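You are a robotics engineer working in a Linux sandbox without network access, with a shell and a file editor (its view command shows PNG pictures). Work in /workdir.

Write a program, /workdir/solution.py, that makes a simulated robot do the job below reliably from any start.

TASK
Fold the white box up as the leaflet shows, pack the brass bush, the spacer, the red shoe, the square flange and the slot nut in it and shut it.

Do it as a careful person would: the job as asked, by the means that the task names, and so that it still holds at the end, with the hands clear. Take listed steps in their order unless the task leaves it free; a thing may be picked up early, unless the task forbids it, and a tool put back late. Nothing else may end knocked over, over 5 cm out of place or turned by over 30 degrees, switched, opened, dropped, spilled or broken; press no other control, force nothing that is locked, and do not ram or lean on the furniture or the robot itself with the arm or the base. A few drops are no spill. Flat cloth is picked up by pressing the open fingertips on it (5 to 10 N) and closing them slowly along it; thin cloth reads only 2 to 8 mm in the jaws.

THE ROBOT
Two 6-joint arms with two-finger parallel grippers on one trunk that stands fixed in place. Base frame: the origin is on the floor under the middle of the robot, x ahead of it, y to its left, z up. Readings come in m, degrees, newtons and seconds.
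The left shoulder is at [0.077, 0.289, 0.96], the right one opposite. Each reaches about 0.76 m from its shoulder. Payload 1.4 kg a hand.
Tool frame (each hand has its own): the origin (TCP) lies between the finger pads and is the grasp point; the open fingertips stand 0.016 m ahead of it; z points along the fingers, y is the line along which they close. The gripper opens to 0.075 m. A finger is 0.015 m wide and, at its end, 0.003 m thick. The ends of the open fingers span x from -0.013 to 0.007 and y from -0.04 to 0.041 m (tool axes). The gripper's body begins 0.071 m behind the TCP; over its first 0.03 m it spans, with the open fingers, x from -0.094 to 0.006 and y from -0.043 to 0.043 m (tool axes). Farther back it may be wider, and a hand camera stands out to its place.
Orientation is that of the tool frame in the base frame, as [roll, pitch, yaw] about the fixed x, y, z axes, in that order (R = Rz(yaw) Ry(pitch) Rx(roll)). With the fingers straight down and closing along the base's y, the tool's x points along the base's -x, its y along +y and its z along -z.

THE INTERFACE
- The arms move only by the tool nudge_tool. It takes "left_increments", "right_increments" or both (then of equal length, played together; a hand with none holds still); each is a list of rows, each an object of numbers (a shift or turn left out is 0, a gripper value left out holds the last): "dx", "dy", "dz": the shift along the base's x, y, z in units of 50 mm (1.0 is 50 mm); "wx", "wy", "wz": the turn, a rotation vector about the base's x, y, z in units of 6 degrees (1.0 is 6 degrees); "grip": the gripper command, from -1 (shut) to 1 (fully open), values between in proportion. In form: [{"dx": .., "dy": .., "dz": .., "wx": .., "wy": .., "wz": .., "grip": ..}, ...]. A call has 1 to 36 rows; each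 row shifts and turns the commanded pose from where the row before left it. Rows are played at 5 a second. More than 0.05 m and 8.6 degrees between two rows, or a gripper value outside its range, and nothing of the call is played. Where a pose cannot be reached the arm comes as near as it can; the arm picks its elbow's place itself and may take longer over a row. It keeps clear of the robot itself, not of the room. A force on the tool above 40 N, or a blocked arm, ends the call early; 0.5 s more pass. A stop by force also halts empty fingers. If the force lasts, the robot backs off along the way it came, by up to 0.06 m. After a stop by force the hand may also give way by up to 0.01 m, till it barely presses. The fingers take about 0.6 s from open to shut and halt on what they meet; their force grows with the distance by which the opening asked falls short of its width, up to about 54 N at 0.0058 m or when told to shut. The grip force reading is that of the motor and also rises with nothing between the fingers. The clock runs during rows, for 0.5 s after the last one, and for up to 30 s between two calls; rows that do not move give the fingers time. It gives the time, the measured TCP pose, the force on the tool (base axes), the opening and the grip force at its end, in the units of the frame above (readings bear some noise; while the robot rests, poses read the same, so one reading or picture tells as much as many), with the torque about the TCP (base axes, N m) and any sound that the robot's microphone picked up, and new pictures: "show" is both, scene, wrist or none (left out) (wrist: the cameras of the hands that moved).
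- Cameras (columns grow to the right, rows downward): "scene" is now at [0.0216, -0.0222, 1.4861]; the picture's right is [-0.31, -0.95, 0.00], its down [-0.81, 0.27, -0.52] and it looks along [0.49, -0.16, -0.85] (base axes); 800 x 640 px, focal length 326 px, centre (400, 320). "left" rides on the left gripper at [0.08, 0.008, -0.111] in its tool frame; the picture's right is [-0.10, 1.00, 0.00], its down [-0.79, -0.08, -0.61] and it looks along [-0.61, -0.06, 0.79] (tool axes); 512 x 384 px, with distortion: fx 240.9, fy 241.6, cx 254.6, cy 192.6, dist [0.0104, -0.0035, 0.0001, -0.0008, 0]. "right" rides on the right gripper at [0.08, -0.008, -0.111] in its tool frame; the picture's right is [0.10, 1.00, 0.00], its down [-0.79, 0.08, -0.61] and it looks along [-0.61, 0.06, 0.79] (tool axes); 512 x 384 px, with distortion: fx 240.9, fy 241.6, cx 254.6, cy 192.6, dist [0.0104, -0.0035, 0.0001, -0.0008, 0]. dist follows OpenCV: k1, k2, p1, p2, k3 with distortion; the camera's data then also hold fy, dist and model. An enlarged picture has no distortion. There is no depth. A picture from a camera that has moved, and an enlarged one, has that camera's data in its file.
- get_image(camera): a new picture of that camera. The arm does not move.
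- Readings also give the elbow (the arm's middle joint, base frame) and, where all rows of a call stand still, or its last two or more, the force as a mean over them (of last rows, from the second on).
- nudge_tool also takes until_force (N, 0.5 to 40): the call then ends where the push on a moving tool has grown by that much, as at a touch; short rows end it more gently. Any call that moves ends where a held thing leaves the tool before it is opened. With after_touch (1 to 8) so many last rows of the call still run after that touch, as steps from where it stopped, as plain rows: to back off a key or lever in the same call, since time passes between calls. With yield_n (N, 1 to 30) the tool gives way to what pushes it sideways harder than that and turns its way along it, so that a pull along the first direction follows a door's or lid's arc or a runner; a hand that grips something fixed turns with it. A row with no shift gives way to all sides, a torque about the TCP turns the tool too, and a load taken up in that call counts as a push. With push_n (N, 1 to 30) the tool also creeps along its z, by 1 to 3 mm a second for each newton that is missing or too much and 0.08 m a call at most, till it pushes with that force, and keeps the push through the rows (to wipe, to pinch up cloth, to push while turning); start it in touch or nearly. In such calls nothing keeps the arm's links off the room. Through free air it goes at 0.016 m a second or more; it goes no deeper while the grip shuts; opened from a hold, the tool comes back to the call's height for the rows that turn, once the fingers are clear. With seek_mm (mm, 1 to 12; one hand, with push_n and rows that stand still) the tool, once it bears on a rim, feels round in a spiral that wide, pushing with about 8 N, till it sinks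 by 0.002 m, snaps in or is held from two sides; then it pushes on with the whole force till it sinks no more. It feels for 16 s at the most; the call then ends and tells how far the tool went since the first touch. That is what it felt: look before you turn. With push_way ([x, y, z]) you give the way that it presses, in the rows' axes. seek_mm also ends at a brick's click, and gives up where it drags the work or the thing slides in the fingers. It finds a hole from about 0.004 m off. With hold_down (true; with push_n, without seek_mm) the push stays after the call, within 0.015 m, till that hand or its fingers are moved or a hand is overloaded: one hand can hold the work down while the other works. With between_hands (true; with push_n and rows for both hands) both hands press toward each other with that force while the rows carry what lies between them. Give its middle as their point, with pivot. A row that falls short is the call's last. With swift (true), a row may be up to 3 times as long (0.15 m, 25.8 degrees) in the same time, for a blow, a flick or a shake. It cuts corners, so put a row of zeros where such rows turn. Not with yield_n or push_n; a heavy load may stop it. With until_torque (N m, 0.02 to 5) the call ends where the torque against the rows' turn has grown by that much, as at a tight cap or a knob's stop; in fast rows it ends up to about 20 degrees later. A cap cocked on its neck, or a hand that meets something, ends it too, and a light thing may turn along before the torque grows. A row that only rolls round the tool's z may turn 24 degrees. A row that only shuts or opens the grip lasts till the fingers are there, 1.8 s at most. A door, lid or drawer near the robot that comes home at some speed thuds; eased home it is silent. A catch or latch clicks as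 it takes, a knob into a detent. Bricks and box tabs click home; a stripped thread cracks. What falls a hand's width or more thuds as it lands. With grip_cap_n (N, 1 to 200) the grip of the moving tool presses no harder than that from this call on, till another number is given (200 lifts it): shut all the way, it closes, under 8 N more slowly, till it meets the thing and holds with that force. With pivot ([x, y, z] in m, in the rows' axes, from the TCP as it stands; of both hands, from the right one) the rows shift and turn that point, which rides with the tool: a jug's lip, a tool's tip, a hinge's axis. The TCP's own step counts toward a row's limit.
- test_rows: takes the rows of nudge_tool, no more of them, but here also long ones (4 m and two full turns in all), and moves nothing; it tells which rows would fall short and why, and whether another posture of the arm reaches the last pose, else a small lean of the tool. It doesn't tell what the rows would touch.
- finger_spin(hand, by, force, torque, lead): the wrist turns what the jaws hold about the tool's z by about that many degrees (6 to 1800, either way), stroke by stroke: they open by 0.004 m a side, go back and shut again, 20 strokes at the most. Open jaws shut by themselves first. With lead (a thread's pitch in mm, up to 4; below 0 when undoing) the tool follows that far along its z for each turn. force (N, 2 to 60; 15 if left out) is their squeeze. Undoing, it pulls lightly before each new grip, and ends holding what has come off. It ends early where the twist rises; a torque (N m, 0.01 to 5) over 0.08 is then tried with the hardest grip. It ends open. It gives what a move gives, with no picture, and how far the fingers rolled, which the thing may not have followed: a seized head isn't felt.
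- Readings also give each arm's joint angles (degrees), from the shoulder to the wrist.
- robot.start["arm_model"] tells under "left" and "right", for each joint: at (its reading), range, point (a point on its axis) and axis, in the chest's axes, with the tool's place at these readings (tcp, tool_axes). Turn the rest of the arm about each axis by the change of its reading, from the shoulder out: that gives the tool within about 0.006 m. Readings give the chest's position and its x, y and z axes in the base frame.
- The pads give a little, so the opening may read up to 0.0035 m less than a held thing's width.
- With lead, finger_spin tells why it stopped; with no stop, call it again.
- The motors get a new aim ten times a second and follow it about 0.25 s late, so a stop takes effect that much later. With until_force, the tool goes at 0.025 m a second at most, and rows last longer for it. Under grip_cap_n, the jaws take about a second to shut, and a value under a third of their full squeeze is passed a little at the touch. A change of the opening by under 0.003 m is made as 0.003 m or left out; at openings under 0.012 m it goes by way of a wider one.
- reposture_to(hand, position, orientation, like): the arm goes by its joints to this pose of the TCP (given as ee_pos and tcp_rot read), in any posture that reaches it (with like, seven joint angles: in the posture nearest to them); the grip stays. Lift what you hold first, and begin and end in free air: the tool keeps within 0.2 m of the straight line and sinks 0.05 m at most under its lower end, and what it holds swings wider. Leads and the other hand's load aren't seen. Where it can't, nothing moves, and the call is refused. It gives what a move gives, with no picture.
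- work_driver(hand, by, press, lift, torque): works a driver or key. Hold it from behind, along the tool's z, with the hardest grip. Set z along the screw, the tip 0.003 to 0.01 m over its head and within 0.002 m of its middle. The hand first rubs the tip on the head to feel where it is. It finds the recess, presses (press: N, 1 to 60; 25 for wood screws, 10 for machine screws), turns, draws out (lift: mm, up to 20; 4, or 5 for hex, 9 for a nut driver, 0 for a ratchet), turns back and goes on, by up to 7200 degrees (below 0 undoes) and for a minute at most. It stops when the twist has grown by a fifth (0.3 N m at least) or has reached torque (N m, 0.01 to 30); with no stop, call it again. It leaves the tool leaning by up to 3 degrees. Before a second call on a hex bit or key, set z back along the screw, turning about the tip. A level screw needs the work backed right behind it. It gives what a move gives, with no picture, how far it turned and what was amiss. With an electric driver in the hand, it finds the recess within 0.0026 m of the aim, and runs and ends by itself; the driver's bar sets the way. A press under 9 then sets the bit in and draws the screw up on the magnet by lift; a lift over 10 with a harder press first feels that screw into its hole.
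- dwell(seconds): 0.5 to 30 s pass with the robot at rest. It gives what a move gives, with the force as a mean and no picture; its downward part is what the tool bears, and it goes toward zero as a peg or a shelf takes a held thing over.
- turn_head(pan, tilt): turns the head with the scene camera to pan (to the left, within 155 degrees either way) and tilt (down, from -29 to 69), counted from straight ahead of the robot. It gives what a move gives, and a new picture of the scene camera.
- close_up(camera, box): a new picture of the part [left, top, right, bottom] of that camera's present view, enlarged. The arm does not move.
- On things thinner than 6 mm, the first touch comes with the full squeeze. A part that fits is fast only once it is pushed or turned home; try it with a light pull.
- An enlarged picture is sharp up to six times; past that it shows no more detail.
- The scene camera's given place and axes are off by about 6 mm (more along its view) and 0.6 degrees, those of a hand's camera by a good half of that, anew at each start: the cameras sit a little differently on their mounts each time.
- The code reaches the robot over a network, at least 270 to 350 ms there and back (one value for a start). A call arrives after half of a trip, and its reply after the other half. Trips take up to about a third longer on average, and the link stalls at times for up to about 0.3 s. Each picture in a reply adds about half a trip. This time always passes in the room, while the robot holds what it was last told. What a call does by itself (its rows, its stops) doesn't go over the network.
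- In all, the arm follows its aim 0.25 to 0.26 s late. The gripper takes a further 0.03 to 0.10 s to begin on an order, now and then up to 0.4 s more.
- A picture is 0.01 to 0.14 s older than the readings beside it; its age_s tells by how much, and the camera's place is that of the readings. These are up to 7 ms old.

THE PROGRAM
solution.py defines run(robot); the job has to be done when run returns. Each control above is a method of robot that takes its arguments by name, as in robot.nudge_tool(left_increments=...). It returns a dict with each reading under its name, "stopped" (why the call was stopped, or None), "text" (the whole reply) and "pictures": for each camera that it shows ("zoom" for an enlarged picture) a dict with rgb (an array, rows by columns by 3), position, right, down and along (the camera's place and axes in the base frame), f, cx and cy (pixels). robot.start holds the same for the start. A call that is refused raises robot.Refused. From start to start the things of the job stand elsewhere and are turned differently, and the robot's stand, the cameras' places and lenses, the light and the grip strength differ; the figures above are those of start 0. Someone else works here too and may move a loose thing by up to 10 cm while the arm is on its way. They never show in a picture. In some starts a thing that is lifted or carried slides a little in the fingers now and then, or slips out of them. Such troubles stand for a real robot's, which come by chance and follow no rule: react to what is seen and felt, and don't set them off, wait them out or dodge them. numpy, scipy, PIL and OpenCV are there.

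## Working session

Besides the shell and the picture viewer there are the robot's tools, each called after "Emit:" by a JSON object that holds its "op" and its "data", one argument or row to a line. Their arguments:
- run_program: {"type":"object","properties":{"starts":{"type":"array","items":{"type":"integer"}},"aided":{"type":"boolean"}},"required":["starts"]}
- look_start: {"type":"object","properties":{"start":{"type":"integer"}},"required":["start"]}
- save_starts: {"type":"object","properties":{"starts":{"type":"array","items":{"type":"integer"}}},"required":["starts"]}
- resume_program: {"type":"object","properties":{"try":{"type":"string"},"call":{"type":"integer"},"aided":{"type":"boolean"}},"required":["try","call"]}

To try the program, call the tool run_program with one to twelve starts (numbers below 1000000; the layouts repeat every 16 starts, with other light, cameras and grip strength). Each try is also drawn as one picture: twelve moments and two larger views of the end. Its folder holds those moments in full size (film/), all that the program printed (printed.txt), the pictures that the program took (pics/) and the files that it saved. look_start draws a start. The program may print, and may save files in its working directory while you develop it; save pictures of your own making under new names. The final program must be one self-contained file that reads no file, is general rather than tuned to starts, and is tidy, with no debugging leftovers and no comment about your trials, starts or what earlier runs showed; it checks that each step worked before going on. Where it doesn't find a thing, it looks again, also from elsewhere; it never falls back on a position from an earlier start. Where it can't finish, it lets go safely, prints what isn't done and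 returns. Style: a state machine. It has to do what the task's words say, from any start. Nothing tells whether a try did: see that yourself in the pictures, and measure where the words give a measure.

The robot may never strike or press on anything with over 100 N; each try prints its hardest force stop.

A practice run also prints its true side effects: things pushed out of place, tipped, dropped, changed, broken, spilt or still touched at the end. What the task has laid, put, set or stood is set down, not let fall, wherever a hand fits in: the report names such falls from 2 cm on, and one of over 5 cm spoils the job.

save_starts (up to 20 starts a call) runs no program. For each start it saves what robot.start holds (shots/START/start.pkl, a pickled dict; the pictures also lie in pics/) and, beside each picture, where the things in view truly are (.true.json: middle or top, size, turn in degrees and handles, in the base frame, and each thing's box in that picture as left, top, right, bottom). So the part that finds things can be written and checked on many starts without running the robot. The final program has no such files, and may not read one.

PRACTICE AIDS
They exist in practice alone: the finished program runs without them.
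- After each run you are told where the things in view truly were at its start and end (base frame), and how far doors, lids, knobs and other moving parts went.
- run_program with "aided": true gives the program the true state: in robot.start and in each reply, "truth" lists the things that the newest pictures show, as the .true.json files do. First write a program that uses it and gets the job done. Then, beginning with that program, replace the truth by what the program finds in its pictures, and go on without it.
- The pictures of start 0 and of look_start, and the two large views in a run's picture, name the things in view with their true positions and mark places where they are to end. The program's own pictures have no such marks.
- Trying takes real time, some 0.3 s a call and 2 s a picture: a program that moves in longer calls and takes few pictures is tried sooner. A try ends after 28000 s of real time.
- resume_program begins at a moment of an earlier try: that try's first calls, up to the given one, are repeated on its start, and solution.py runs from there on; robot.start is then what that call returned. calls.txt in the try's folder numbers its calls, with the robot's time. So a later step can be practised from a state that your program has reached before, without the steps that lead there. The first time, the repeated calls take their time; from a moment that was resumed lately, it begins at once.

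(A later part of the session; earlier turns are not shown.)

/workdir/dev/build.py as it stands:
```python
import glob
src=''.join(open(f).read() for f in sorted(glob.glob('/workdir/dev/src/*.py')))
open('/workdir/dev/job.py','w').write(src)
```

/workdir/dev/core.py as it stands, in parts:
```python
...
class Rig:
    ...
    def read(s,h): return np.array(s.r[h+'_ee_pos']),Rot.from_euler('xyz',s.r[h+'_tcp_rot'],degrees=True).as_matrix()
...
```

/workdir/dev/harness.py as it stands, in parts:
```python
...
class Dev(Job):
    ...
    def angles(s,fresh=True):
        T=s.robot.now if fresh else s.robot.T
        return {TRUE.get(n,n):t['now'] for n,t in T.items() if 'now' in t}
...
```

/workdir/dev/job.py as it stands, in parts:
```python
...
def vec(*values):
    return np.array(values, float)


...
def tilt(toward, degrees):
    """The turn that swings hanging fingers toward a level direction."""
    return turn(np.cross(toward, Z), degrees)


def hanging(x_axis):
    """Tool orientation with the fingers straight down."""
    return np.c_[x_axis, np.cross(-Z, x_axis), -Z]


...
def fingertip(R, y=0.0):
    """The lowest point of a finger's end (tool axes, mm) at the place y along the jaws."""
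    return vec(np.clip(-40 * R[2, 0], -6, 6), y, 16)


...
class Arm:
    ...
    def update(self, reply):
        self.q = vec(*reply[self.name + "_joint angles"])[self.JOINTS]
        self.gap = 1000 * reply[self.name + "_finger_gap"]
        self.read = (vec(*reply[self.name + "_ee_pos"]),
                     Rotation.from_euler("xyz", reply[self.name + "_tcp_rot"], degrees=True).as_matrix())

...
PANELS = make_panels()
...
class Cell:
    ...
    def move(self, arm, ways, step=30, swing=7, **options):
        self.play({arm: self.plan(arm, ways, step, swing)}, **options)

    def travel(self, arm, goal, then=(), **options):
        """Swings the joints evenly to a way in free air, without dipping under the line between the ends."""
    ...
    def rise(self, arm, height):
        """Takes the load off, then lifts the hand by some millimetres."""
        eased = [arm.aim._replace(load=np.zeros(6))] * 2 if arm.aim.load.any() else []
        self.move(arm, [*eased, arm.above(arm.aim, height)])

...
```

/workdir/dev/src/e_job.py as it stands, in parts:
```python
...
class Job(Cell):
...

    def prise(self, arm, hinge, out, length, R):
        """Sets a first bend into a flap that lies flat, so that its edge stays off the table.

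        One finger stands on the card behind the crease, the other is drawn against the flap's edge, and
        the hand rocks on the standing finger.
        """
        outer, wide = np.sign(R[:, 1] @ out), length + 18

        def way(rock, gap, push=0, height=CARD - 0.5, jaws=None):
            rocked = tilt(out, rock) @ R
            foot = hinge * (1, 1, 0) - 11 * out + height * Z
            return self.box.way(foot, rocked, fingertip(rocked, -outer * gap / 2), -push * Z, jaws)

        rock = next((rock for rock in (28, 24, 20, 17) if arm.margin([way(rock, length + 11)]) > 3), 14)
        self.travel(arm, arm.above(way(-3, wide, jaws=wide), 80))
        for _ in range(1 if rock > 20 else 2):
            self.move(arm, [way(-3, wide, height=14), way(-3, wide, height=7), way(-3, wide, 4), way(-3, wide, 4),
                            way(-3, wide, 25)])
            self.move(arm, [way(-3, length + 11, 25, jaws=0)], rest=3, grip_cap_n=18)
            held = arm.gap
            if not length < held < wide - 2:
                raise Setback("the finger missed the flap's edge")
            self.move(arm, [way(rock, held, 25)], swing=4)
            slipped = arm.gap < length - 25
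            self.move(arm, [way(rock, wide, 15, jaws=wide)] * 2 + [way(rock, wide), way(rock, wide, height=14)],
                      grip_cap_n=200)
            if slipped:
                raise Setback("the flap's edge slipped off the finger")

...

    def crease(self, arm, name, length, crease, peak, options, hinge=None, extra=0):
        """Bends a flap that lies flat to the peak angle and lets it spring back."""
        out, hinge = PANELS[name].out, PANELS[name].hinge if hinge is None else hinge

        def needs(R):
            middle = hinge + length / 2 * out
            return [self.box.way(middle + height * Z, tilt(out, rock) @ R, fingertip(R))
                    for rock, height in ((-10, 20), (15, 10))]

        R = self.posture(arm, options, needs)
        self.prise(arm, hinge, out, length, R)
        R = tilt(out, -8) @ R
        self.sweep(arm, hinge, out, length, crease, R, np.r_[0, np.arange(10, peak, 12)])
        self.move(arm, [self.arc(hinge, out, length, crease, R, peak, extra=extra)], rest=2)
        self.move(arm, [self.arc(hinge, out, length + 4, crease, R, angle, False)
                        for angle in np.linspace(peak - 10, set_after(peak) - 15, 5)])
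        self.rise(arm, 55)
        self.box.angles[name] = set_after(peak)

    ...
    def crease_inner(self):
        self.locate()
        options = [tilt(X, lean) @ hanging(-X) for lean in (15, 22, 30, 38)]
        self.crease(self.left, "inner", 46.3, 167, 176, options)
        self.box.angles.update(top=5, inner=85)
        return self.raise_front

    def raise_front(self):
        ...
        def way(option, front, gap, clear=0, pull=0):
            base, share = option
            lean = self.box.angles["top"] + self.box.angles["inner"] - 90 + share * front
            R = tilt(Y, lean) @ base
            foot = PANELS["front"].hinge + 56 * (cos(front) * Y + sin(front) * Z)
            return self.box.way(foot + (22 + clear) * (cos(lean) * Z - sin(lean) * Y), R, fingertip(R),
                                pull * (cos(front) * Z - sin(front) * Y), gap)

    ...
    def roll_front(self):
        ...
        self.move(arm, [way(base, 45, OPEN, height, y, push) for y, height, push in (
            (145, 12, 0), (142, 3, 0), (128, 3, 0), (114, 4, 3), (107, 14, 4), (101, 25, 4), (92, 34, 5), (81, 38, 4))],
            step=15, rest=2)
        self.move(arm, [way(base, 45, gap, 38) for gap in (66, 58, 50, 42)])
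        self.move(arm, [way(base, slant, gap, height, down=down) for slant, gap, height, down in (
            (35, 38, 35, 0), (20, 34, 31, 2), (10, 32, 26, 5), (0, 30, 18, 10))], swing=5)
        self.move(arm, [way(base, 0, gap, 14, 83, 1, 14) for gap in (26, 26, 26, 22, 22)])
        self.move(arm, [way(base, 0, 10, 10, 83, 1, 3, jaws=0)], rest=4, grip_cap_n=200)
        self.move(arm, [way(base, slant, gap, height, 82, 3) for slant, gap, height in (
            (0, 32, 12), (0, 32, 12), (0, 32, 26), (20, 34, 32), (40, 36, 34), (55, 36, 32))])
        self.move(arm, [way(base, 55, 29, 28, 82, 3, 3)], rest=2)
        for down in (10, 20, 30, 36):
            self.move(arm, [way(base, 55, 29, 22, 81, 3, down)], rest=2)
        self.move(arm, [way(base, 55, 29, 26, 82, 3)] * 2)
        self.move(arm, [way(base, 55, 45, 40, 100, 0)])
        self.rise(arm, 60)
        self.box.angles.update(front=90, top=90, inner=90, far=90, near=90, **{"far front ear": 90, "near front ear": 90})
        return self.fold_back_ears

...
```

```bash
cd /workdir; cat > solution.py <<'EOF'
import sys; sys.path.insert(0,'/workdir/dev')
import harness
from harness import *
class T(Dev):
    def seat_tabs(self):
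        arm = self.right
        def way(R, height, push=0, y=82, x=62):
            return self.box.way(vec(x, y, height), R, fingertip(R, -3 * np.sign(R[:, 1] @ Y)), -push * Z, 0)
        R=tilt(Y,42)@hanging(-X)
        self.travel(arm, way(R, 90, y=-70))
        self.move(arm, [way(R, 70, y=60), way(R, 62), way(R, 52, 3), way(R, 52, 3)])
        for push in (8,14, 20, 26,32, 37):
            self.move(arm, [way(R, 49-push*.2, push)], rest=2)
        self.move(arm, [way(R, 52), way(R, 52), way(R, 70), way(R, 90, y=-70)])
        self.move(self.left, [self.left.aim._replace(gap=30, load=np.zeros(6))], rest=2, grip_cap_n=200)
        self.rise(self.left, 70)
        return self.fold_back_ears
def run(robot): harness.run(robot,resume=('045_start12',128),stop='fold_back_ears',film=('seat_tabs',),focus=(0,70,30),cls=T)
EOF
```

```text
(no output)
```

Emit:
{"op": "resume_program", "data": {
  "try": "045_start12",
  "call": 128,
  "aided": true
}}

```text
start 12: the program ran to its end; ended at 334 s after 16 calls; force stops 1, the hardest at 44 N; side effects: sample box front is still touched; sample box inner is still touched; sample box roll is still touched; picture: runs/046_start12/film.png
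truly, at the start (base frame, m): white box middle [0.477, -0.137, 0.741], turned 165.0 degrees; brass bush middle [0.665, 0.299, 0.75], turned 50.0 degrees; white box inside top [0.476, -0.139, 0.743], turned 165.0 degrees; spacer middle [0.622, 0.19, 0.748], turned -124.0 degrees; red shoe middle [0.548, 0.212, 0.749], turned 56.0 degrees; square flange middle [0.462, 0.211, 0.748], turned -67.0 degrees; slot nut middle [0.403, 0.3, 0.75], turned 87.0 degrees; white box right side middle [0.369, -0.108, 0.741], turned to -0.0 degrees (shut 90.0, open 0.0); white box right front ear middle [0.397, -0.004, 0.741], turned to -0.0 degrees (shut 90.0, open 0.0); white box right back ear middle [0.342, -0.21, 0.741], turned to 0.0 degrees (shut 90.0, open 0.0); white box front wall middle [0.504, -0.034, 0.741], turned to -0.0 degrees (shut 90.0, open 0.0); white box back wall middle [0.449, -0.24, 0.741], turned to -0.0 degrees (shut 90.0, open 0.0); white box wall top middle [0.512, -0.007, 0.741], turned to -0.0 degrees (shut 90.0, open 0.0); white box inner wall middle [0.519, 0.019, 0.741], turned to -0.0 degrees (shut 90.0, open 0.0); white box right lid wing middle [0.325, -0.314, 0.741], turned to 0.0 degrees (shut 90.0, open 0.0); black collet nut middle [0.439, 0.459, 0.752], turned 0.0 degrees
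truly, at the end (base frame, m): white box middle [0.424, -0.11, 0.742], turned 175.0 degrees; brass bush middle [0.665, 0.299, 0.75], turned 50.0 degrees; white box inside top [0.424, -0.112, 0.744], turned 175.0 degrees; spacer middle [0.622, 0.19, 0.748], turned -124.0 degrees; red shoe middle [0.548, 0.212, 0.749], turned 56.0 degrees; square flange middle [0.462, 0.211, 0.748], turned -67.0 degrees; white box right front ear middle [0.373, -0.027, 0.767], turned to 90.0 degrees (shut 90.0, open 0.0); white box left front ear middle [0.489, -0.038, 0.767], turned to 90.0 degrees (shut 90.0, open 0.0); white box front wall middle [0.432, -0.029, 0.766], turned to 90.5 degrees (shut 90.0, open 0.0); white box inner wall middle [0.431, -0.035, 0.77], turned to 119.2 degrees (shut 90.0, open 0.0); white box wall top middle [0.431, -0.032, 0.792], turned to 60.3 degrees (shut 90.0, open 0.0); white box right side middle [0.337, -0.102, 0.767], turned to 88.0 degrees (shut 90.0, open 0.0); white box left side middle [0.511, -0.118, 0.767], turned to 88.0 degrees (shut 90.0, open 0.0); white box right back ear middle [0.311, -0.201, 0.768], turned to -35.2 degrees (shut 90.0, open 0.0); white box left back ear middle [0.518, -0.22, 0.767], turned to -38.0 degrees (shut 90.0, open 0.0); white box back wall middle [0.414, -0.216, 0.743], turned to -0.9 degrees (shut 90.0, open 0.0)
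truly, parts that move: white box right side turns from 90 (shut) to 0 (open) degrees: -0 at the start, -0 to 88 on the way, 88 at the end; white box right front ear turns from 90 (shut) to 0 (open) degrees: -0 at the start, -0 to 90.6 on the way, 90 at the end; white box right back ear turns from 90 (shut) to 0 (open) degrees: 0 at the start, -35.2 to 0 on the way, -35.2 at the end; white box front wall turns from 90 (shut) to 0 (open) degrees: -0 at the start, -0 to 90.6 on the way, 90.5 at the end; white box back wall turns from 90 (shut) to 0 (open) degrees: -0 at the start, -1.3 to 0.5 on the way, -0.9 at the end; white box wall top turns from 90 (shut) to 0 (open) degrees: -0 at the start, -0 to 60.3 on the way, 60.3 at the end; white box inner wall turns from 90 (shut) to 0 (open) degrees: -0 at the start, -0 to 123.5 on the way, 119.2 at the end; white box right lid wing turns from 90 (shut) to 0 (open) degrees: 0 at the start, 0 to 0 on the way, 0 at the end
SETBACK a move was stopped (stopped in row 2 (right hand): the force on the tool passed its limit at 44 N (the readings are from after the stop); the commanded pose is now the measured one)
```

```bash
cd /workdir; cat $(ls -d runs/* | tail -1)/log.txt | sed -n '/== seat/,$p' | cut -c1-330
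```

```text
== seat_tabs 128 313.0
130 seat_tabs:11 r [61 81 53] g0.0 F [ 0  3 -5] box[0 0 2] 0 tilt1 inner=119 top=60 back=-1  
132 seat_tabs:13 r [61 83 49] g0.0 F [ 0  2 -9] box[0 0 3] 0 tilt1   APART 16
134 seat_tabs:13 r [61 83 47] g0.0 F [  0   0 -14] box[0 0 3] 0 tilt1 back=-1  APART 15
136 seat_tabs:13 r [60 84 45] g0.0 F [  1  -1 -19] box[0 0 4] 0 tilt2   APART 13
138 seat_tabs:13 r [58 84 41] g0.0 F [  1  -3 -23] box[0 0 6] 0 tilt3   APART 12
140 seat_tabs:13 r [57 84 36] g0.0 F [  2  -7 -26] box[1 1 7] 0 tilt4   APART 11
142 seat_tabs:13 r [56 94 48] g4.0 F [0 0 0] box[2 2 3] 1 tilt1   APART 11
SETBACK a move was stopped (stopped in row 2 (right hand): the force on the tool passed its limit at 44 N (the readings are from after the stop); the commanded pose is now the measured one)
end {'near front ear': 90.0, 'far front ear': 90.0, 'front': 90.5, 'inner': 119.2, 'top': 60.3, 'near': 88.0, 'far': 88.0, 'near back ear': -35.2, 'far back ear': -38.0, 'back': -0.9}
```

```bash
cd /workdir; sed -i 's/y=82, x=62/y=73.5, x=62/; s/R=tilt(Y,42)/R=tilt(Y,27)/; s/(8,14, 20, 26,32, 37)/(8,14, 20, 26,32)/; s/49-push\*.2/52-push*.1/; s/way(R, 62), way(R, 52, 3), way(R, 52, 3)/way(R, 64), way(R, 64), way(R, 54, 2), way(R, 54, 2)/' solution.py; cat solution.py | tail -12
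```

```text
        def way(R, height, push=0, y=73.5, x=62):
            return self.box.way(vec(x, y, height), R, fingertip(R, -3 * np.sign(R[:, 1] @ Y)), -push * Z, 0)
        R=tilt(Y,27)@hanging(-X)
        self.travel(arm, way(R, 90, y=-70))
        self.move(arm, [way(R, 70, y=60), way(R, 64), way(R, 64), way(R, 54, 2), way(R, 54, 2)])
        for push in (8,14, 20, 26,32):
            self.move(arm, [way(R, 52-push*.1, push)], rest=2)
        self.move(arm, [way(R, 52), way(R, 52), way(R, 70), way(R, 90, y=-70)])
        self.move(self.left, [self.left.aim._replace(gap=30, load=np.zeros(6))], rest=2, grip_cap_n=200)
        self.rise(self.left, 70)
        return self.fold_back_ears
def run(robot): harness.run(robot,resume=('045_start12',128),stop='fold_back_ears',film=('seat_tabs',),focus=(0,70,30),cls=T)
```

Emit:
{"op": "resume_program", "data": {
  "try": "045_start12",
  "call": 128,
  "aided": true
}}

```text
start 12: the program ran to its end; ended at 320 s after 4 calls; force stops 0; side effects: sample box front is still touched; sample box inner is still touched; picture: runs/047_start12/film.png
truly, at the start (base frame, m): white box middle [0.477, -0.137, 0.741], turned 165.0 degrees; brass bush middle [0.665, 0.299, 0.75], turned 50.0 degrees; white box inside top [0.476, -0.139, 0.743], turned 165.0 degrees; spacer middle [0.622, 0.19, 0.748], turned -124.0 degrees; red shoe middle [0.548, 0.212, 0.749], turned 56.0 degrees; square flange middle [0.462, 0.211, 0.748], turned -67.0 degrees; slot nut middle [0.403, 0.3, 0.75], turned 87.0 degrees; white box right side middle [0.369, -0.108, 0.741], turned to -0.0 degrees (shut 90.0, open 0.0); white box right front ear middle [0.397, -0.004, 0.741], turned to -0.0 degrees (shut 90.0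, open 0.0); white box right back ear middle [0.342, -0.21, 0.741], turned to 0.0 degrees (shut 90.0, open 0.0); white box front wall middle [0.504, -0.034, 0.741], turned to -0.0 degrees (shut 90.0, open 0.0); white box back wall middle [0.449, -0.24, 0.741], turned to -0.0 degrees (shut 90.0, open 0.0); white box wall top middle [0.512, -0.007, 0.741], turned to -0.0 degrees (shut 90.0, open 0.0); white box inner wall middle [0.519, 0.019, 0.741], turned to -0.0 degrees (shut 90.0, open 0.0); white box right lid wing middle [0.325, -0.314, 0.741], turned to 0.0 degrees (shut 90.0, open 0.0); black collet nut middle [0.439, 0.459, 0.752], turned 0.0 degrees
truly, at the end (base frame, m): white box middle [0.422, -0.112, 0.742], turned 174.0 degrees; brass bush middle [0.665, 0.299, 0.75], turned 50.0 degrees; white box inside top [0.422, -0.114, 0.744], turned 174.0 degrees; spacer middle [0.622, 0.19, 0.748], turned -124.0 degrees; red shoe middle [0.548, 0.212, 0.749], turned 56.0 degrees; white box right front ear middle [0.373, -0.028, 0.767], turned to 90.0 degrees (shut 90.0, open 0.0); white box front wall middle [0.431, -0.031, 0.766], turned to 90.5 degrees (shut 90.0, open 0.0); white box inner wall middle [0.43, -0.037, 0.77], turned to 119.4 degrees (shut 90.0, open 0.0); white box wall top middle [0.43, -0.034, 0.792], turned to 60.0 degrees (shut 90.0, open 0.0); white box right side middle [0.335, -0.102, 0.767], turned to 87.9 degrees (shut 90.0, open 0.0); white box left side middle [0.509, -0.121, 0.767], turned to 87.9 degrees (shut 90.0, open 0.0); white box left back ear middle [0.515, -0.222, 0.767], turned to -38.0 degrees (shut 90.0, open 0.0); white box right back ear middle [0.308, -0.201, 0.767], turned to -35.2 degrees (shut 90.0, open 0.0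); white box back wall middle [0.41, -0.218, 0.743], turned to -0.6 degrees (shut 90.0, open 0.0); white box left lid wing middle [0.5, -0.332, 0.742], turned to 0.0 degrees (shut 90.0, open 0.0); white box lid middle [0.4, -0.318, 0.742], turned to -0.4 degrees (shut 90.0, open 0.0)
truly, parts that move: white box right side turns from 90 (shut) to 0 (open) degrees: -0 at the start, -0 to 87.9 on the way, 87.9 at the end; white box right front ear turns from 90 (shut) to 0 (open) degrees: -0 at the start, -0 to 90 on the way, 90 at the end; white box right back ear turns from 90 (shut) to 0 (open) degrees: 0 at the start, -35.2 to 0 on the way, -35.2 at the end; white box front wall turns from 90 (shut) to 0 (open) degrees: -0 at the start, -0 to 90.5 on the way, 90.5 at the end; white box back wall turns from 90 (shut) to 0 (open) degrees: -0 at the start, -0.6 to -0 on the way, -0.6 at the end; white box wall top turns from 90 (shut) to 0 (open) degrees: -0 at the start, -0 to 60 on the way, 60 at the end; white box inner wall turns from 90 (shut) to 0 (open) degrees: -0 at the start, -0 to 119.8 on the way, 119.4 at the end; white box right lid wing turns from 90 (shut) to 0 (open) degrees: 0 at the start, 0 to 0 on the way, -0 at the end
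SETBACK a move was stopped (right hand out of reach, approached as far as the arm can: row 6 (row 6: the arm would meet the other arm; short by 0.008 m and 0.0 degrees))
```

```bash
cd /workdir; cat $(ls -d runs/* | tail -1)/log.txt | sed -n '/== seat/,$p' | cut -c1-330
```

```text
== seat_tabs 128 313.0
130 seat_tabs:11 r [61 68 71] g0.0 F [0 0 0] box[0 0 2] 0 tilt1 inner=120 top=60 back=-1  APART 14
SETBACK a move was stopped (right hand out of reach, approached as far as the arm can: row 6 (row 6: the arm would meet the other arm; short by 0.008 m and 0.0 degrees))
end {'near front ear': 90.0, 'front': 90.5, 'inner': 119.4, 'top': 60.0, 'far front ear': 90.0, 'near': 87.9, 'far': 87.9, 'far back ear': -38.0, 'near back ear': -35.2, 'back': -0.6, 'far wing': 0.0, 'lid': -0.4}
```

```bash
cd /workdir; python3 - <<'EOF'
p='dev/src/e_job.py'; s=open(p).read()
a=s.index('        self.move(arm, [way(base, slant, gap, height, 82, 3) for'); b=s.index('        self.box.angles.update(front=90, top=90')
s=s[:a]+'''        self.move(arm, [way(base, slant, gap, height, 81, 7) for slant, gap, height in (
            (0, 32, 12), (0, 32, 12), (0, 32, 26), (20, 34, 32), (40, 38, 32), (55, 40, 28), (64, 42, 24))])
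        self.move(arm, [way(base, 64, 35, 20, 81, 10, 3)], rest=2)
        for down in (10, 17, 24, 30):
            self.move(arm, [way(base, 64, 35, 17, 81, 10, down)], rest=2)
        self.move(arm, [way(base, 64, 35, 20, 82, 5)] * 2)
        self.move(arm, [way(base, 64, 50, 22, 82, 5)] * 2)
        self.move(arm, [way(base, 64, 50, 40, 110, 0)])
        self.rise(arm, 60)
'''+s[b:]
open(p,'w').write(s)
EOF
cat > solution.py <<'EOF'
import sys; sys.path.insert(0,'/workdir/dev')
import harness
from harness import *
def run(robot): harness.run(robot,resume=('040_start12',119),stop='fold_back_ears',film=('roll_front','seat_tabs'),focus=(0,70,30),quiet=False)
EOF
```

```text
(no output)
```

Emit:
{"op": "resume_program", "data": {
  "try": "040_start12",
  "call": 119,
  "aided": true
}}

```text
start 12: the program ran to its end; ended at 337 s after 32 calls; force stops 0; side effects: sample box is still touched; picture: runs/048_start12/film.png
truly, at the start (base frame, m): white box middle [0.477, -0.137, 0.741], turned 165.0 degrees; brass bush middle [0.665, 0.299, 0.75], turned 50.0 degrees; white box inside top [0.476, -0.139, 0.743], turned 165.0 degrees; spacer middle [0.622, 0.19, 0.748], turned -124.0 degrees; red shoe middle [0.548, 0.212, 0.749], turned 56.0 degrees; square flange middle [0.462, 0.211, 0.748], turned -67.0 degrees; slot nut middle [0.403, 0.3, 0.75], turned 87.0 degrees; white box right side middle [0.369, -0.108, 0.741], turned to -0.0 degrees (shut 90.0, open 0.0); white box right front ear middle [0.397, -0.004, 0.741], turned to -0.0 degrees (shut 90.0, open 0.0); white box right back ear middle [0.342, -0.21, 0.741], turned to 0.0 degrees (shut 90.0, open 0.0); white box front wall middle [0.504, -0.034, 0.741], turned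 to -0.0 degrees (shut 90.0, open 0.0); white box back wall middle [0.449, -0.24, 0.741], turned to -0.0 degrees (shut 90.0, open 0.0); white box wall top middle [0.512, -0.007, 0.741], turned to -0.0 degrees (shut 90.0, open 0.0); white box inner wall middle [0.519, 0.019, 0.741], turned to -0.0 degrees (shut 90.0, open 0.0); white box right lid wing middle [0.325, -0.314, 0.741], turned to 0.0 degrees (shut 90.0, open 0.0); black collet nut middle [0.439, 0.459, 0.752], turned 0.0 degrees
truly, at the end (base frame, m): white box middle [0.422, -0.113, 0.741], turned 174.0 degrees; brass bush middle [0.665, 0.299, 0.75], turned 50.0 degrees; white box inside top [0.422, -0.114, 0.743], turned 174.0 degrees; spacer middle [0.622, 0.19, 0.748], turned -124.0 degrees; red shoe middle [0.548, 0.212, 0.749], turned 56.0 degrees; square flange middle [0.462, 0.211, 0.748], turned -67.0 degrees; slot nut middle [0.403, 0.3, 0.75], turned 87.0 degrees; white box back wall middle [0.41, -0.218, 0.742], turned to 0.5 degrees (shut 90.0, open 0.0); white box inner wall middle [0.432, -0.023, 0.793], turned to 85.8 degrees (shut 90.0, open 0.0); white box wall top middle [0.434, -0.001, 0.783], turned to 27.7 degrees (shut 90.0, open 0.0); white box right back ear middle [0.308, -0.201, 0.765], turned to -35.2 degrees (shut 90.0, open 0.0); white box front wall middle [0.433, -0.016, 0.761], turned to 51.7 degrees (shut 90.0, open 0.0); white box right side middle [0.334, -0.103, 0.766], turned to 86.0 degrees (shut 90.0, open 0.0); white box left back ear middle [0.515, -0.223, 0.765], turned to -38.0 degrees (shut 90.0, open 0.0); white box left side middle [0.509, -0.122, 0.766], turned to 86.5 degrees (shut 90.0, open 0.0); white box right front ear middle [0.372, -0.025, 0.768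], turned to 84.2 degrees (shut 90.0, open 0.0)
truly, parts that move: white box right side turns from 90 (shut) to 0 (open) degrees: -0 at the start, -0 to 87.6 on the way, 86 at the end; white box right front ear turns from 90 (shut) to 0 (open) degrees: -0 at the start, -0 to 90.6 on the way, 84.2 at the end; white box right back ear turns from 90 (shut) to 0 (open) degrees: 0 at the start, -35.2 to 0 on the way, -35.2 at the end; white box front wall turns from 90 (shut) to 0 (open) degrees: -0 at the start, -0 to 90.6 on the way, 51.7 at the end; white box back wall turns from 90 (shut) to 0 (open) degrees: -0 at the start, -0 to 0.5 on the way, 0.5 at the end; white box wall top turns from 90 (shut) to 0 (open) degrees: -0 at the start, -0 to 56.7 on the way, 27.7 at the end; white box inner wall turns from 90 (shut) to 0 (open) degrees: -0 at the start, -0 to 123.4 on the way, 85.8 at the end; white box right lid wing turns from 90 (shut) to 0 (open) degrees: 0 at the start, 0 to 0 on the way, 0 at the end
```

```bash
cd /workdir; cat $(ls -d runs/* | tail -1)/log.txt | sed -n '/== roll/,$p' | tail -n +8
```

```text
130 roll_front:858 l [ 2 72 10] [ 2 80 10] g8.4 F [-1 -1 -1]  top=56 near=88 far=88  
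132 roll_front:859 l [-1 78 29] [-2 60 66] g41.2 F [ 0 -4  0]  top=28 front=89 inner=86  
134 roll_front:861 l [-3 78 21] [-3 63 53] g35.2 F [ 0 -5 -1]  front=88 near=87  
136 roll_front:863 l [-3 80 14] [-3 64 46] g35.6 F [ 0 -6 -7]  top=32 front=84 inner=91  
138 roll_front:863 l [-2 80 11] [-3 63 44] g36.8 F [  0  -4 -13]  top=38  
140 roll_front:863 l [-2 79  8] [-3 62 42] g37.6 F [  0  -2 -19]  top=40  
142 roll_front:863 l [-3 79  6] [-3 62 40] g38.4 F [  0  -1 -24]  top=42  
144 roll_front:864 l [-2 81 20] [-2 66 52] g35.6 F [ 0 -3  1]  top=28 front=79 inner=87 nF=88 fF=88  
146 roll_front:865 l [-2 83 18] [-2 61 63] g50.8 F [ 0 -4  2]  inner=86 front=70 nF=87 fF=87 near=86 far=87  
148 roll_front:866 l [  1 111  37] [ 1 89 83] g50.4 F [-1  0  1]  front=52 nF=84 fF=85  
150 rise:536 l [  0 110  95] [  0  88 141] g50.4 F [-1  3  2]    
== fold_back_ears 150 336.2
end {'back': 0.5, 'inner': 85.8, 'top': 27.7, 'near back ear': -35.2, 'front': 51.7, 'near': 86.0, 'far back ear': -38.0, 'far': 86.5, 'near front ear': 84.2, 'far front ear': 84.6}
```

```bash
cd /workdir; python3 - <<'EOF'
p='dev/src/e_job.py'; s=open(p).read()
s=s.replace("self.move(arm, [way(base, 64, 35, 20, 81, 10, 3)], rest=2)","self.move(arm, [way(base, 64, 42, 24, 79, 13)] * 2 + [way(base, 64, 32, 24, 79, 13, 3)], rest=2)")
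s=s.replace("way(base, 64, 35, 17, 81, 10, down)","way(base, 64, 32, 21, 79, 12 + down / 3, down)")
open(p,'w').write(s)
EOF
```

```text
(no output)
```

Emit:
{"op": "resume_program", "data": {
  "try": "040_start12",
  "call": 119,
  "aided": true
}}

```text
start 12: the program ran to its end; ended at 338 s after 32 calls; force stops 0; side effects: sample box is still touched; picture: runs/049_start12/film.png
truly, at the start (base frame, m): white box middle [0.477, -0.137, 0.741], turned 165.0 degrees; brass bush middle [0.665, 0.299, 0.75], turned 50.0 degrees; white box inside top [0.476, -0.139, 0.743], turned 165.0 degrees; spacer middle [0.622, 0.19, 0.748], turned -124.0 degrees; red shoe middle [0.548, 0.212, 0.749], turned 56.0 degrees; square flange middle [0.462, 0.211, 0.748], turned -67.0 degrees; slot nut middle [0.403, 0.3, 0.75], turned 87.0 degrees; white box right side middle [0.369, -0.108, 0.741], turned to -0.0 degrees (shut 90.0, open 0.0); white box right front ear middle [0.397, -0.004, 0.741], turned to -0.0 degrees (shut 90.0, open 0.0); white box right back ear middle [0.342, -0.21, 0.741], turned to 0.0 degrees (shut 90.0, open 0.0); white box front wall middle [0.504, -0.034, 0.741], turned to -0.0 degrees (shut 90.0, open 0.0); white box back wall middle [0.449, -0.24, 0.741], turned to -0.0 degrees (shut 90.0, open 0.0); white box wall top middle [0.512, -0.007, 0.741], turned to -0.0 degrees (shut 90.0, open 0.0); white box inner wall middle [0.519, 0.019, 0.741], turned to -0.0 degrees (shut 90.0, open 0.0); white box right lid wing middle [0.325, -0.314, 0.741], turned to 0.0 degrees (shut 90.0, open 0.0); black collet nut middle [0.439, 0.459, 0.752], turned 0.0 degrees
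truly, at the end (base frame, m): white box middle [0.422, -0.113, 0.741], turned 174.0 degrees; brass bush middle [0.665, 0.299, 0.75], turned 50.0 degrees; white box inside top [0.422, -0.115, 0.743], turned 174.0 degrees; spacer middle [0.622, 0.19, 0.748], turned -124.0 degrees; red shoe middle [0.548, 0.212, 0.749], turned 56.0 degrees; square flange middle [0.462, 0.211, 0.748], turned -67.0 degrees; slot nut middle [0.403, 0.3, 0.75], turned 87.0 degrees; white box back wall middle [0.41, -0.219, 0.742], turned to 0.5 degrees (shut 90.0, open 0.0); white box inner wall middle [0.432, -0.023, 0.795], turned to 85.8 degrees (shut 90.0, open 0.0); white box wall top middle [0.434, -0.001, 0.784], turned to 22.3 degrees (shut 90.0, open 0.0); white box right back ear middle [0.308, -0.202, 0.765], turned to -35.2 degrees (shut 90.0, open 0.0); white box right side middle [0.334, -0.104, 0.766], turned to 86.0 degrees (shut 90.0, open 0.0); white box front wall middle [0.433, -0.017, 0.761], turned to 52.0 degrees (shut 90.0, open 0.0); white box left back ear middle [0.515, -0.224, 0.765], turned to -38.0 degrees (shut 90.0, open 0.0); white box left side middle [0.509, -0.123, 0.766], turned to 86.5 degrees (shut 90.0, open 0.0); white box right front ear middle [0.372, -0.026, 0.768], turned to 84.2 degrees (shut 90.0, open 0.0)
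truly, parts that move: white box right side turns from 90 (shut) to 0 (open) degrees: -0 at the start, -0 to 87.6 on the way, 86 at the end; white box right front ear turns from 90 (shut) to 0 (open) degrees: -0 at the start, -0 to 90.6 on the way, 84.2 at the end; white box right back ear turns from 90 (shut) to 0 (open) degrees: 0 at the start, -35.2 to 0 on the way, -35.2 at the end; white box front wall turns from 90 (shut) to 0 (open) degrees: -0 at the start, -0 to 90.6 on the way, 52 at the end; white box back wall turns from 90 (shut) to 0 (open) degrees: -0 at the start, -0 to 0.5 on the way, 0.5 at the end; white box wall top turns from 90 (shut) to 0 (open) degrees: -0 at the start, -0 to 56.8 on the way, 22.3 at the end; white box inner wall turns from 90 (shut) to 0 (open) degrees: -0 at the start, -0 to 123.3 on the way, 85.8 at the end; white box right lid wing turns from 90 (shut) to 0 (open) degrees: 0 at the start, 0 to 0 on the way, 0 at the end
```

```bash
cd /workdir; cat $(ls -d runs/* | tail -1)/log.txt | sed -n '/== roll/,$p' | tail -n +8
```

```text
130 roll_front:858 l [ 2 72  9] [ 2 80  9] g8.4 F [ 0 -1 -2]  top=57 near=88 far=88  
132 roll_front:859 l [-1 78 29] [-2 60 66] g41.2 F [ 0 -5  0]  top=28 front=89 inner=86  
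134 roll_front:861 l [-3 76 27] [-3 61 57] g32.8 F [ 0 -9 -1]  front=90  
136 roll_front:863 l [-4 76 19] [-4 61 49] g33.2 F [ 0 -8 -6]  top=32  
138 roll_front:863 l [-4 76 15] [-4 60 46] g34.4 F [  0  -8 -11]  top=38 inner=91  
140 roll_front:863 l [-4 75 14] [-5 60 45] g34.4 F [  0 -10 -18]  inner=94  
142 roll_front:863 l [-5 75 12] [-5 59 43] g35.2 F [  0 -10 -23]  top=41 inner=97  
144 roll_front:864 l [-2 81 21] [-3 66 52] g35.2 F [ 0 -5  0]  top=22 front=77 inner=90 nF=88 fF=88 near=87  
146 roll_front:865 l [-2 83 18] [-2 60 63] g50.4 F [ 0 -4  2]  inner=86 front=70 nF=87 fF=87 far=87  
148 roll_front:866 l [  0 111  36] [ 1 88 82] g50.4 F [-1  2  2]  front=52 nF=84 fF=85  
150 rise:536 l [  1 111  97] [  2  89 142] g50.4 F [-1  0  1]  near=86  
== fold_back_ears 150 336.8
end {'back': 0.5, 'inner': 85.8, 'top': 22.3, 'near back ear': -35.2, 'near': 86.0, 'front': 52.0, 'far back ear': -38.0, 'far': 86.5, 'near front ear': 84.2, 'far front ear': 84.6}
```

```bash
cd /workdir
python3 - <<'EOF'
p='dev/src/e_job.py'; s=open(p).read()
s=s.replace("def prise(self, arm, hinge, out, length, R):","def prise(self, arm, hinge, out, length, R, squeeze=18):").replace("rest=3, grip_cap_n=18)","rest=3, grip_cap_n=squeeze)")
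s=s.replace("options, hinge=None, extra=0):","options, hinge=None, extra=0, squeeze=18):").replace("self.prise(arm, hinge, out, length, R)","self.prise(arm, hinge, out, length, R, squeeze)")
s=s.replace('''self.crease(self.left, "inner", 46.3, 167, 176, options)
        self.box.angles.update(top=5, inner=85)''','''self.crease(self.left, "top", 53, 167, 150, options, squeeze=7)
        self.box.angles.update(inner=0)''')
s=s.replace("foot = PANELS[\"front\"].hinge + 56 *","foot = PANELS[\"front\"].hinge + 49.2 *").replace("foot + (22 + clear)","foot + (28 + clear)")
a=s.index('        self.move(arm, [way(base, slant, gap, height, 81, 7) for'); b=s.index('        self.box.angles.update(front=90, top=90')
s=s[:a]+'''        self.move(arm, [way(base, 0, 30, 14, 93, 0)], rest=2)
        self.rise(arm, 70)
'''+s[b:]
open(p,'w').write(s)
EOF
cat > solution.py <<'EOF'
import sys; sys.path.insert(0,'/workdir/dev')
import harness
from harness import *
def run(robot): harness.run(robot,resume=('040_start12',102),stop='fold_back_ears',fine={'prise':3},film=('roll_front',),focus=(0,70,30))
EOF
```

```text
(no output)
```

Emit:
{"op": "resume_program", "data": {
  "try": "040_start12",
  "call": 102,
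  "aided": true
}}

```text
start 12: the program ran to its end; ended at 273 s after 14 calls; force stops 0; side effects: sample box is still touched; picture: runs/050_start12/film.png
truly, at the start (base frame, m): white box middle [0.477, -0.137, 0.741], turned 165.0 degrees; brass bush middle [0.665, 0.299, 0.75], turned 50.0 degrees; white box inside top [0.476, -0.139, 0.743], turned 165.0 degrees; spacer middle [0.622, 0.19, 0.748], turned -124.0 degrees; red shoe middle [0.548, 0.212, 0.749], turned 56.0 degrees; square flange middle [0.462, 0.211, 0.748], turned -67.0 degrees; slot nut middle [0.403, 0.3, 0.75], turned 87.0 degrees; white box right side middle [0.369, -0.108, 0.741], turned to -0.0 degrees (shut 90.0, open 0.0); white box right front ear middle [0.397, -0.004, 0.741], turned to -0.0 degrees (shut 90.0, open 0.0); white box right back ear middle [0.342, -0.21, 0.741], turned to 0.0 degrees (shut 90.0, open 0.0); white box front wall middle [0.504, -0.034, 0.741], turned to -0.0 degrees (shut 90.0, open 0.0); white box back wall middle [0.449, -0.24, 0.741], turned to -0.0 degrees (shut 90.0, open 0.0); white box wall top middle [0.512, -0.007, 0.741], turned to -0.0 degrees (shut 90.0, open 0.0); white box inner wall middle [0.519, 0.019, 0.741], turned to -0.0 degrees (shut 90.0, open 0.0); white box right lid wing middle [0.325, -0.314, 0.741], turned to 0.0 degrees (shut 90.0, open 0.0); black collet nut middle [0.439, 0.459, 0.752], turned 0.0 degrees
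truly, at the end (base frame, m): white box middle [0.422, -0.112, 0.741], turned 174.0 degrees; brass bush middle [0.665, 0.299, 0.75], turned 50.0 degrees; white box inside top [0.421, -0.114, 0.743], turned 174.0 degrees; spacer middle [0.622, 0.19, 0.748], turned -124.0 degrees; red shoe middle [0.548, 0.212, 0.749], turned 56.0 degrees; square flange middle [0.462, 0.211, 0.748], turned -67.0 degrees; white box back wall middle [0.41, -0.218, 0.742], turned to 0.3 degrees (shut 90.0, open 0.0); white box inner wall middle [0.44, 0.048, 0.742], turned to 0.0 degrees (shut 90.0, open 0.0); white box wall top middle [0.436, 0.021, 0.742], turned to 0.9 degrees (shut 90.0, open 0.0); white box front wall middle [0.433, -0.007, 0.741], turned to -0.0 degrees (shut 90.0, open 0.0); white box right front ear middle [0.372, -0.024, 0.768], turned to 82.7 degrees (shut 90.0, open 0.0); white box left front ear middle [0.489, -0.037, 0.768], turned to 82.0 degrees (shut 90.0, open 0.0); white box right back ear middle [0.307, -0.201, 0.765], turned to -35.2 degrees (shut 90.0, open 0.0); white box right side middle [0.334, -0.102, 0.766], turned to 86.1 degrees (shut 90.0, open 0.0); white box left back ear middle [0.515, -0.223, 0.765], turned to -38.1 degrees (shut 90.0, open 0.0); white box left side middle [0.509, -0.122, 0.766], turned to 86.7 degrees (shut 90.0, open 0.0)
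truly, parts that move: white box right side turns from 90 (shut) to 0 (open) degrees: -0 at the start, -0 to 159.3 on the way, 86.1 at the end; white box right front ear turns from 90 (shut) to 0 (open) degrees: -0 at the start, -71.3 to 151.3 on the way, 82.7 at the end; white box right back ear turns from 90 (shut) to 0 (open) degrees: 0 at the start, -71.3 to 0.4 on the way, -35.2 at the end; white box front wall turns from 90 (shut) to 0 (open) degrees: -0 at the start, -0.2 to 0.5 on the way, -0 at the end; white box back wall turns from 90 (shut) to 0 (open) degrees: -0 at the start, -0 to 0.3 on the way, 0.3 at the end; white box wall top turns from 90 (shut) to 0 (open) degrees: -0 at the start, -0 to 0.9 on the way, 0.9 at the end; white box inner wall turns from 90 (shut) to 0 (open) degrees: -0 at the start, -0 to -0 on the way, 0 at the end; white box right lid wing turns from 90 (shut) to 0 (open) degrees: 0 at the start, 0 to 0 on the way, 0 at the end
SETBACK the flap's edge slipped off the finger
```

```bash
cd /workdir; cat $(ls -d runs/* | tail -1)/log.txt
```

```text
== crease_inner 102 251.1
103 locate [ 421. -112.  740.] -6.3  
105 prise:672 l [  0 189  13] [ -1 120  17] g69.6 F [ 1 -1 -6]    
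106 prise:672 l [ -3 194  -2] [ -3 124   1] g69.6 F [ 1  0 -4]    
107 prise:672 l [ -3 195  -4] [ -4 126  -2] g69.6 F [  0   2 -14]    
108 prise:672 l [ -5 197  -6] [ -6 127  -5] g69.6 F [  1   4 -20]  top=1  
109 prise:674 l [ -5 191  -5] [ -6 126  -4] g65.2 F [  1   3 -20]    
110 prise:678 l [ -4 126  -2] [ -3 176   5] g50.8 F [  0   3 -16]    
111 prise:678 l [ -3 127  -1] [ -3 144   4] g18.4 F [  1   4 -13]    
112 prise:678 l [ -2 127   0] g0.0 F [  1   4 -10]    
113 prise:680 l [ -3 124   1] [ -3 186  36] g70.8 F [  1   0 -12]    
114 prise:680 l [  1 122   5] [  1 184  39] g71.2 F [ 0  0 -3]    
115 prise:680 l [  0 121  12] [  1 184  47] g71.2 F [ 0 -1  1]    
SETBACK the flap's edge slipped off the finger
end {'back': 0.3, 'inner': 0.0, 'top': 0.9, 'front': -0.0, 'near front ear': 82.7, 'far front ear': 82.0, 'near back ear': -35.2, 'near': 86.1, 'far back ear': -38.1}
```

```bash
cd /workdir; python3 - <<'EOF'
p='dev/src/e_job.py'; s=open(p).read()
s=s.replace("rest=3, grip_cap_n=squeeze)","rest=3, grip_cap_n=18)")
s=s.replace("self.move(arm, [way(rock, held, 25)], swing=4)","self.move(arm, [way(6, held, 25)], swing=4)\n            self.move(arm, [way(rock, held, 25)], swing=4, grip_cap_n=squeeze)")
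s=s.replace("squeeze=7)","squeeze=11)")
open(p,'w').write(s)
EOF
sed -i "s/fine={'prise':3}/fine={'prise':2}/" solution.py
```

```text
(no output)
```

Emit:
{"op": "resume_program", "data": {
  "try": "040_start12",
  "call": 102,
  "aided": true
}}

```text
start 12: the program ran to its end; ended at 326 s after 45 calls; force stops 0; side effects: sample box is still touched; picture: runs/051_start12/film.png
truly, at the start (base frame, m): white box middle [0.477, -0.137, 0.741], turned 165.0 degrees; brass bush middle [0.665, 0.299, 0.75], turned 50.0 degrees; white box inside top [0.476, -0.139, 0.743], turned 165.0 degrees; spacer middle [0.622, 0.19, 0.748], turned -124.0 degrees; red shoe middle [0.548, 0.212, 0.749], turned 56.0 degrees; square flange middle [0.462, 0.211, 0.748], turned -67.0 degrees; slot nut middle [0.403, 0.3, 0.75], turned 87.0 degrees; white box right side middle [0.369, -0.108, 0.741], turned to -0.0 degrees (shut 90.0, open 0.0); white box right front ear middle [0.397, -0.004, 0.741], turned to -0.0 degrees (shut 90.0, open 0.0); white box right back ear middle [0.342, -0.21, 0.741], turned to 0.0 degrees (shut 90.0, open 0.0); white box front wall middle [0.504, -0.034, 0.741], turned to -0.0 degrees (shut 90.0, open 0.0); white box back wall middle [0.449, -0.24, 0.741], turned to -0.0 degrees (shut 90.0, open 0.0); white box wall top middle [0.512, -0.007, 0.741], turned to -0.0 degrees (shut 90.0, open 0.0); white box inner wall middle [0.519, 0.019, 0.741], turned to -0.0 degrees (shut 90.0, open 0.0); white box right lid wing middle [0.325, -0.314, 0.741], turned to 0.0 degrees (shut 90.0, open 0.0); black collet nut middle [0.439, 0.459, 0.752], turned 0.0 degrees
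truly, at the end (base frame, m): white box middle [0.422, -0.112, 0.741], turned 174.0 degrees; white box inside top [0.422, -0.114, 0.743], turned 174.0 degrees; white box back wall middle [0.41, -0.218, 0.742], turned to 0.4 degrees (shut 90.0, open 0.0); white box wall top middle [0.43, -0.034, 0.791], turned to 82.3 degrees (shut 90.0, open 0.0); white box inner wall middle [0.43, -0.038, 0.767], turned to 96.8 degrees (shut 90.0, open 0.0); white box front wall middle [0.431, -0.031, 0.766], turned to 89.5 degrees (shut 90.0, open 0.0); white box right front ear middle [0.373, -0.028, 0.767], turned to 89.6 degrees (shut 90.0, open 0.0); white box left front ear middle [0.488, -0.04, 0.767], turned to 89.6 degrees (shut 90.0, open 0.0); white box right back ear middle [0.309, -0.201, 0.765], turned to -35.2 degrees (shut 90.0, open 0.0); white box right side middle [0.335, -0.102, 0.766], turned to 88.8 degrees (shut 90.0, open 0.0); white box left back ear middle [0.514, -0.222, 0.765], turned to -38.0 degrees (shut 90.0, open 0.0); white box left side middle [0.508, -0.121, 0.766], turned to 88.8 degrees (shut 90.0, open 0.0); white box lid middle [0.399, -0.318, 0.742], turned to -0.4 degrees (shut 90.0, open 0.0); white box right lid wing middle [0.299, -0.31, 0.742], turned to -0.0 degrees (shut 90.0, open 0.0); white box left lid wing middle [0.499, -0.332, 0.742], turned to 0.0 degrees (shut 90.0, open 0.0); white box lid flap middle [0.389, -0.414, 0.742], turned to 0.0 degrees (shut 90.0, open 0.0)
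truly, parts that move: white box right side turns from 90 (shut) to 0 (open) degrees: -0 at the start, -0 to 90.6 on the way, 88.8 at the end; white box right front ear turns from 90 (shut) to 0 (open) degrees: -0 at the start, -0 to 93.7 on the way, 89.6 at the end; white box right back ear turns from 90 (shut) to 0 (open) degrees: 0 at the start, -35.3 to 0 on the way, -35.2 at the end; white box front wall turns from 90 (shut) to 0 (open) degrees: -0 at the start, -0.2 to 90.6 on the way, 89.5 at the end; white box back wall turns from 90 (shut) to 0 (open) degrees: -0 at the start, -0 to 2.5 on the way, 0.4 at the end; white box wall top turns from 90 (shut) to 0 (open) degrees: -0 at the start, -0 to 132.6 on the way, 82.3 at the end; white box inner wall turns from 90 (shut) to 0 (open) degrees: -0 at the start, -0.3 to 106 on the way, 96.8 at the end; white box right lid wing turns from 90 (shut) to 0 (open) degrees: 0 at the start, 0 to 0 on the way, -0 at the end
```

```bash
cd /workdir; cat $(ls -d runs/* | tail -1)/log.txt | tail -n +6
```

```text
108 prise:672 l [ -3 194  -3] [ -3 125  -1] g69.6 F [  0   1 -10]    
109 prise:672 l [ -3 196  -4] [ -3 126  -3] g69.6 F [  0   3 -16]    
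110 prise:672 l [ -5 197  -5] [ -5 127  -4] g69.6 F [  0   4 -19]    
111 prise:674 l [ -4 188  -5] [ -4 127  -4] g60.4 F [  0   3 -19]  top=1  
112 prise:678 l [ -4 126  -3] [ -4 182   1] g56.0 F [  0   3 -20]  inner=3 top=4  
113 prise:678 l [ -4 125  -2] [ -4 180   4] g55.6 F [  0   3 -17]  inner=5 top=5  
114 prise:679 l [ -4 125  -2] [ -4 178  11] g54.8 F [  0   2 -17]  inner=9 top=9  
115 prise:679 l [ -4 123  -1] [ -4 174  18] g54.4 F [  1   1 -20]  inner=13 top=14  
116 prise:679 l [ -4 124  -1] [ -4 170  24] g52.4 F [  1   0 -19]  inner=15 top=19  
117 prise:681 l [ -2 126   1] [ -2 187  36] g70.8 F [  0  -1 -11]  inner=-0 top=4  
118 prise:681 l [ -2 126   2] [ -2 188  37] g71.2 F [ 0 -2 -7]    
119 prise:681 l [ -2 126   4] [ -1 188  39] g71.2 F [ 0 -2  0]    
120 prise:681 l [  1 122  14] [  2 184  48] g71.6 F [-1 -1  0]    
121 sweep:703 l [  1 190   2] [  1 116  12] g74.4 F [ 0 -1 -2]    
122 sweep:704 l [ 0 97 28] [ 0 23 39] g74.8 F [ 0 -5 -4]  inner=14 front=3 top=124  
123 crease:719 l [ 0 94 23] [ 0 20 34] g74.8 F [ 0 -4 -3]  front=2 fF=87 nF=87 top=133  
124 crease:720 l [  0 156  40] [ 0 82 50] g74.4 F [ 0 -1 -1]  inner=6 top=70 nF=83 fF=82  
== raise_front 125 289.1
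126 locate [ 422. -112.  740.] -6.2  
128 raise_front:833 l [  1 133  30] g2.4 F [ 0  0 -1]  top=73  
129 raise_front:834 l [  1 101  64] g2.4 F [ 0 -1  0] box[0 0 5] 0 tilt2 back=2 top=76 front=35  
130 raise_front:835 l [ 0 96 86] [  0 136  92] g40.0 F [-1  0  5]  back=0 top=70 front=14  
== roll_front 131 302.5
132 locate [ 422. -112.  740.] -6.2  
134 roll_front:852 l [-1 84 35] [-1 30 87] g75.2 F [ 0 -4  2] box[0 0 2] 0 front=77 fF=88 nF=88 near=84 far=84  
136 roll_front:855 l [-1 80 42] [-1 50 72] g42.0 F [ 0 -4 -1]  top=66 front=87 fF=94 nF=94  
138 roll_front:856 l [ 0 48 18] [ 0 76 18] g28.8 F [ 0 -4 -9]  inner=46 top=99 front=91 fF=92 nF=92 far=91 near=91  
140 roll_front:858 l [ 2 56  9] [ 2 80  9] g24.4 F [ 0  0 -8]  inner=60 front=90 top=98 fF=90 nF=90  
142 roll_front:859 l [ 1 78 10] [ 0 70 11] g8.4 F [ 0  0 -2]  inner=106 top=74 near=88 far=89  
144 roll_front:860 l [ 0 62 14] [ 0 92 14] g29.6 F [ 0  0 -1]  inner=97 top=82 heard:click, click 
== fold_back_ears 146 325.6
end {'back': 0.4, 'top': 82.3, 'inner': 96.8, 'front': 89.5, 'far front ear': 89.6, 'near front ear': 89.6, 'near back ear': -35.2, 'near': 88.8, 'far back ear': -38.0, 'far': 88.8}
```

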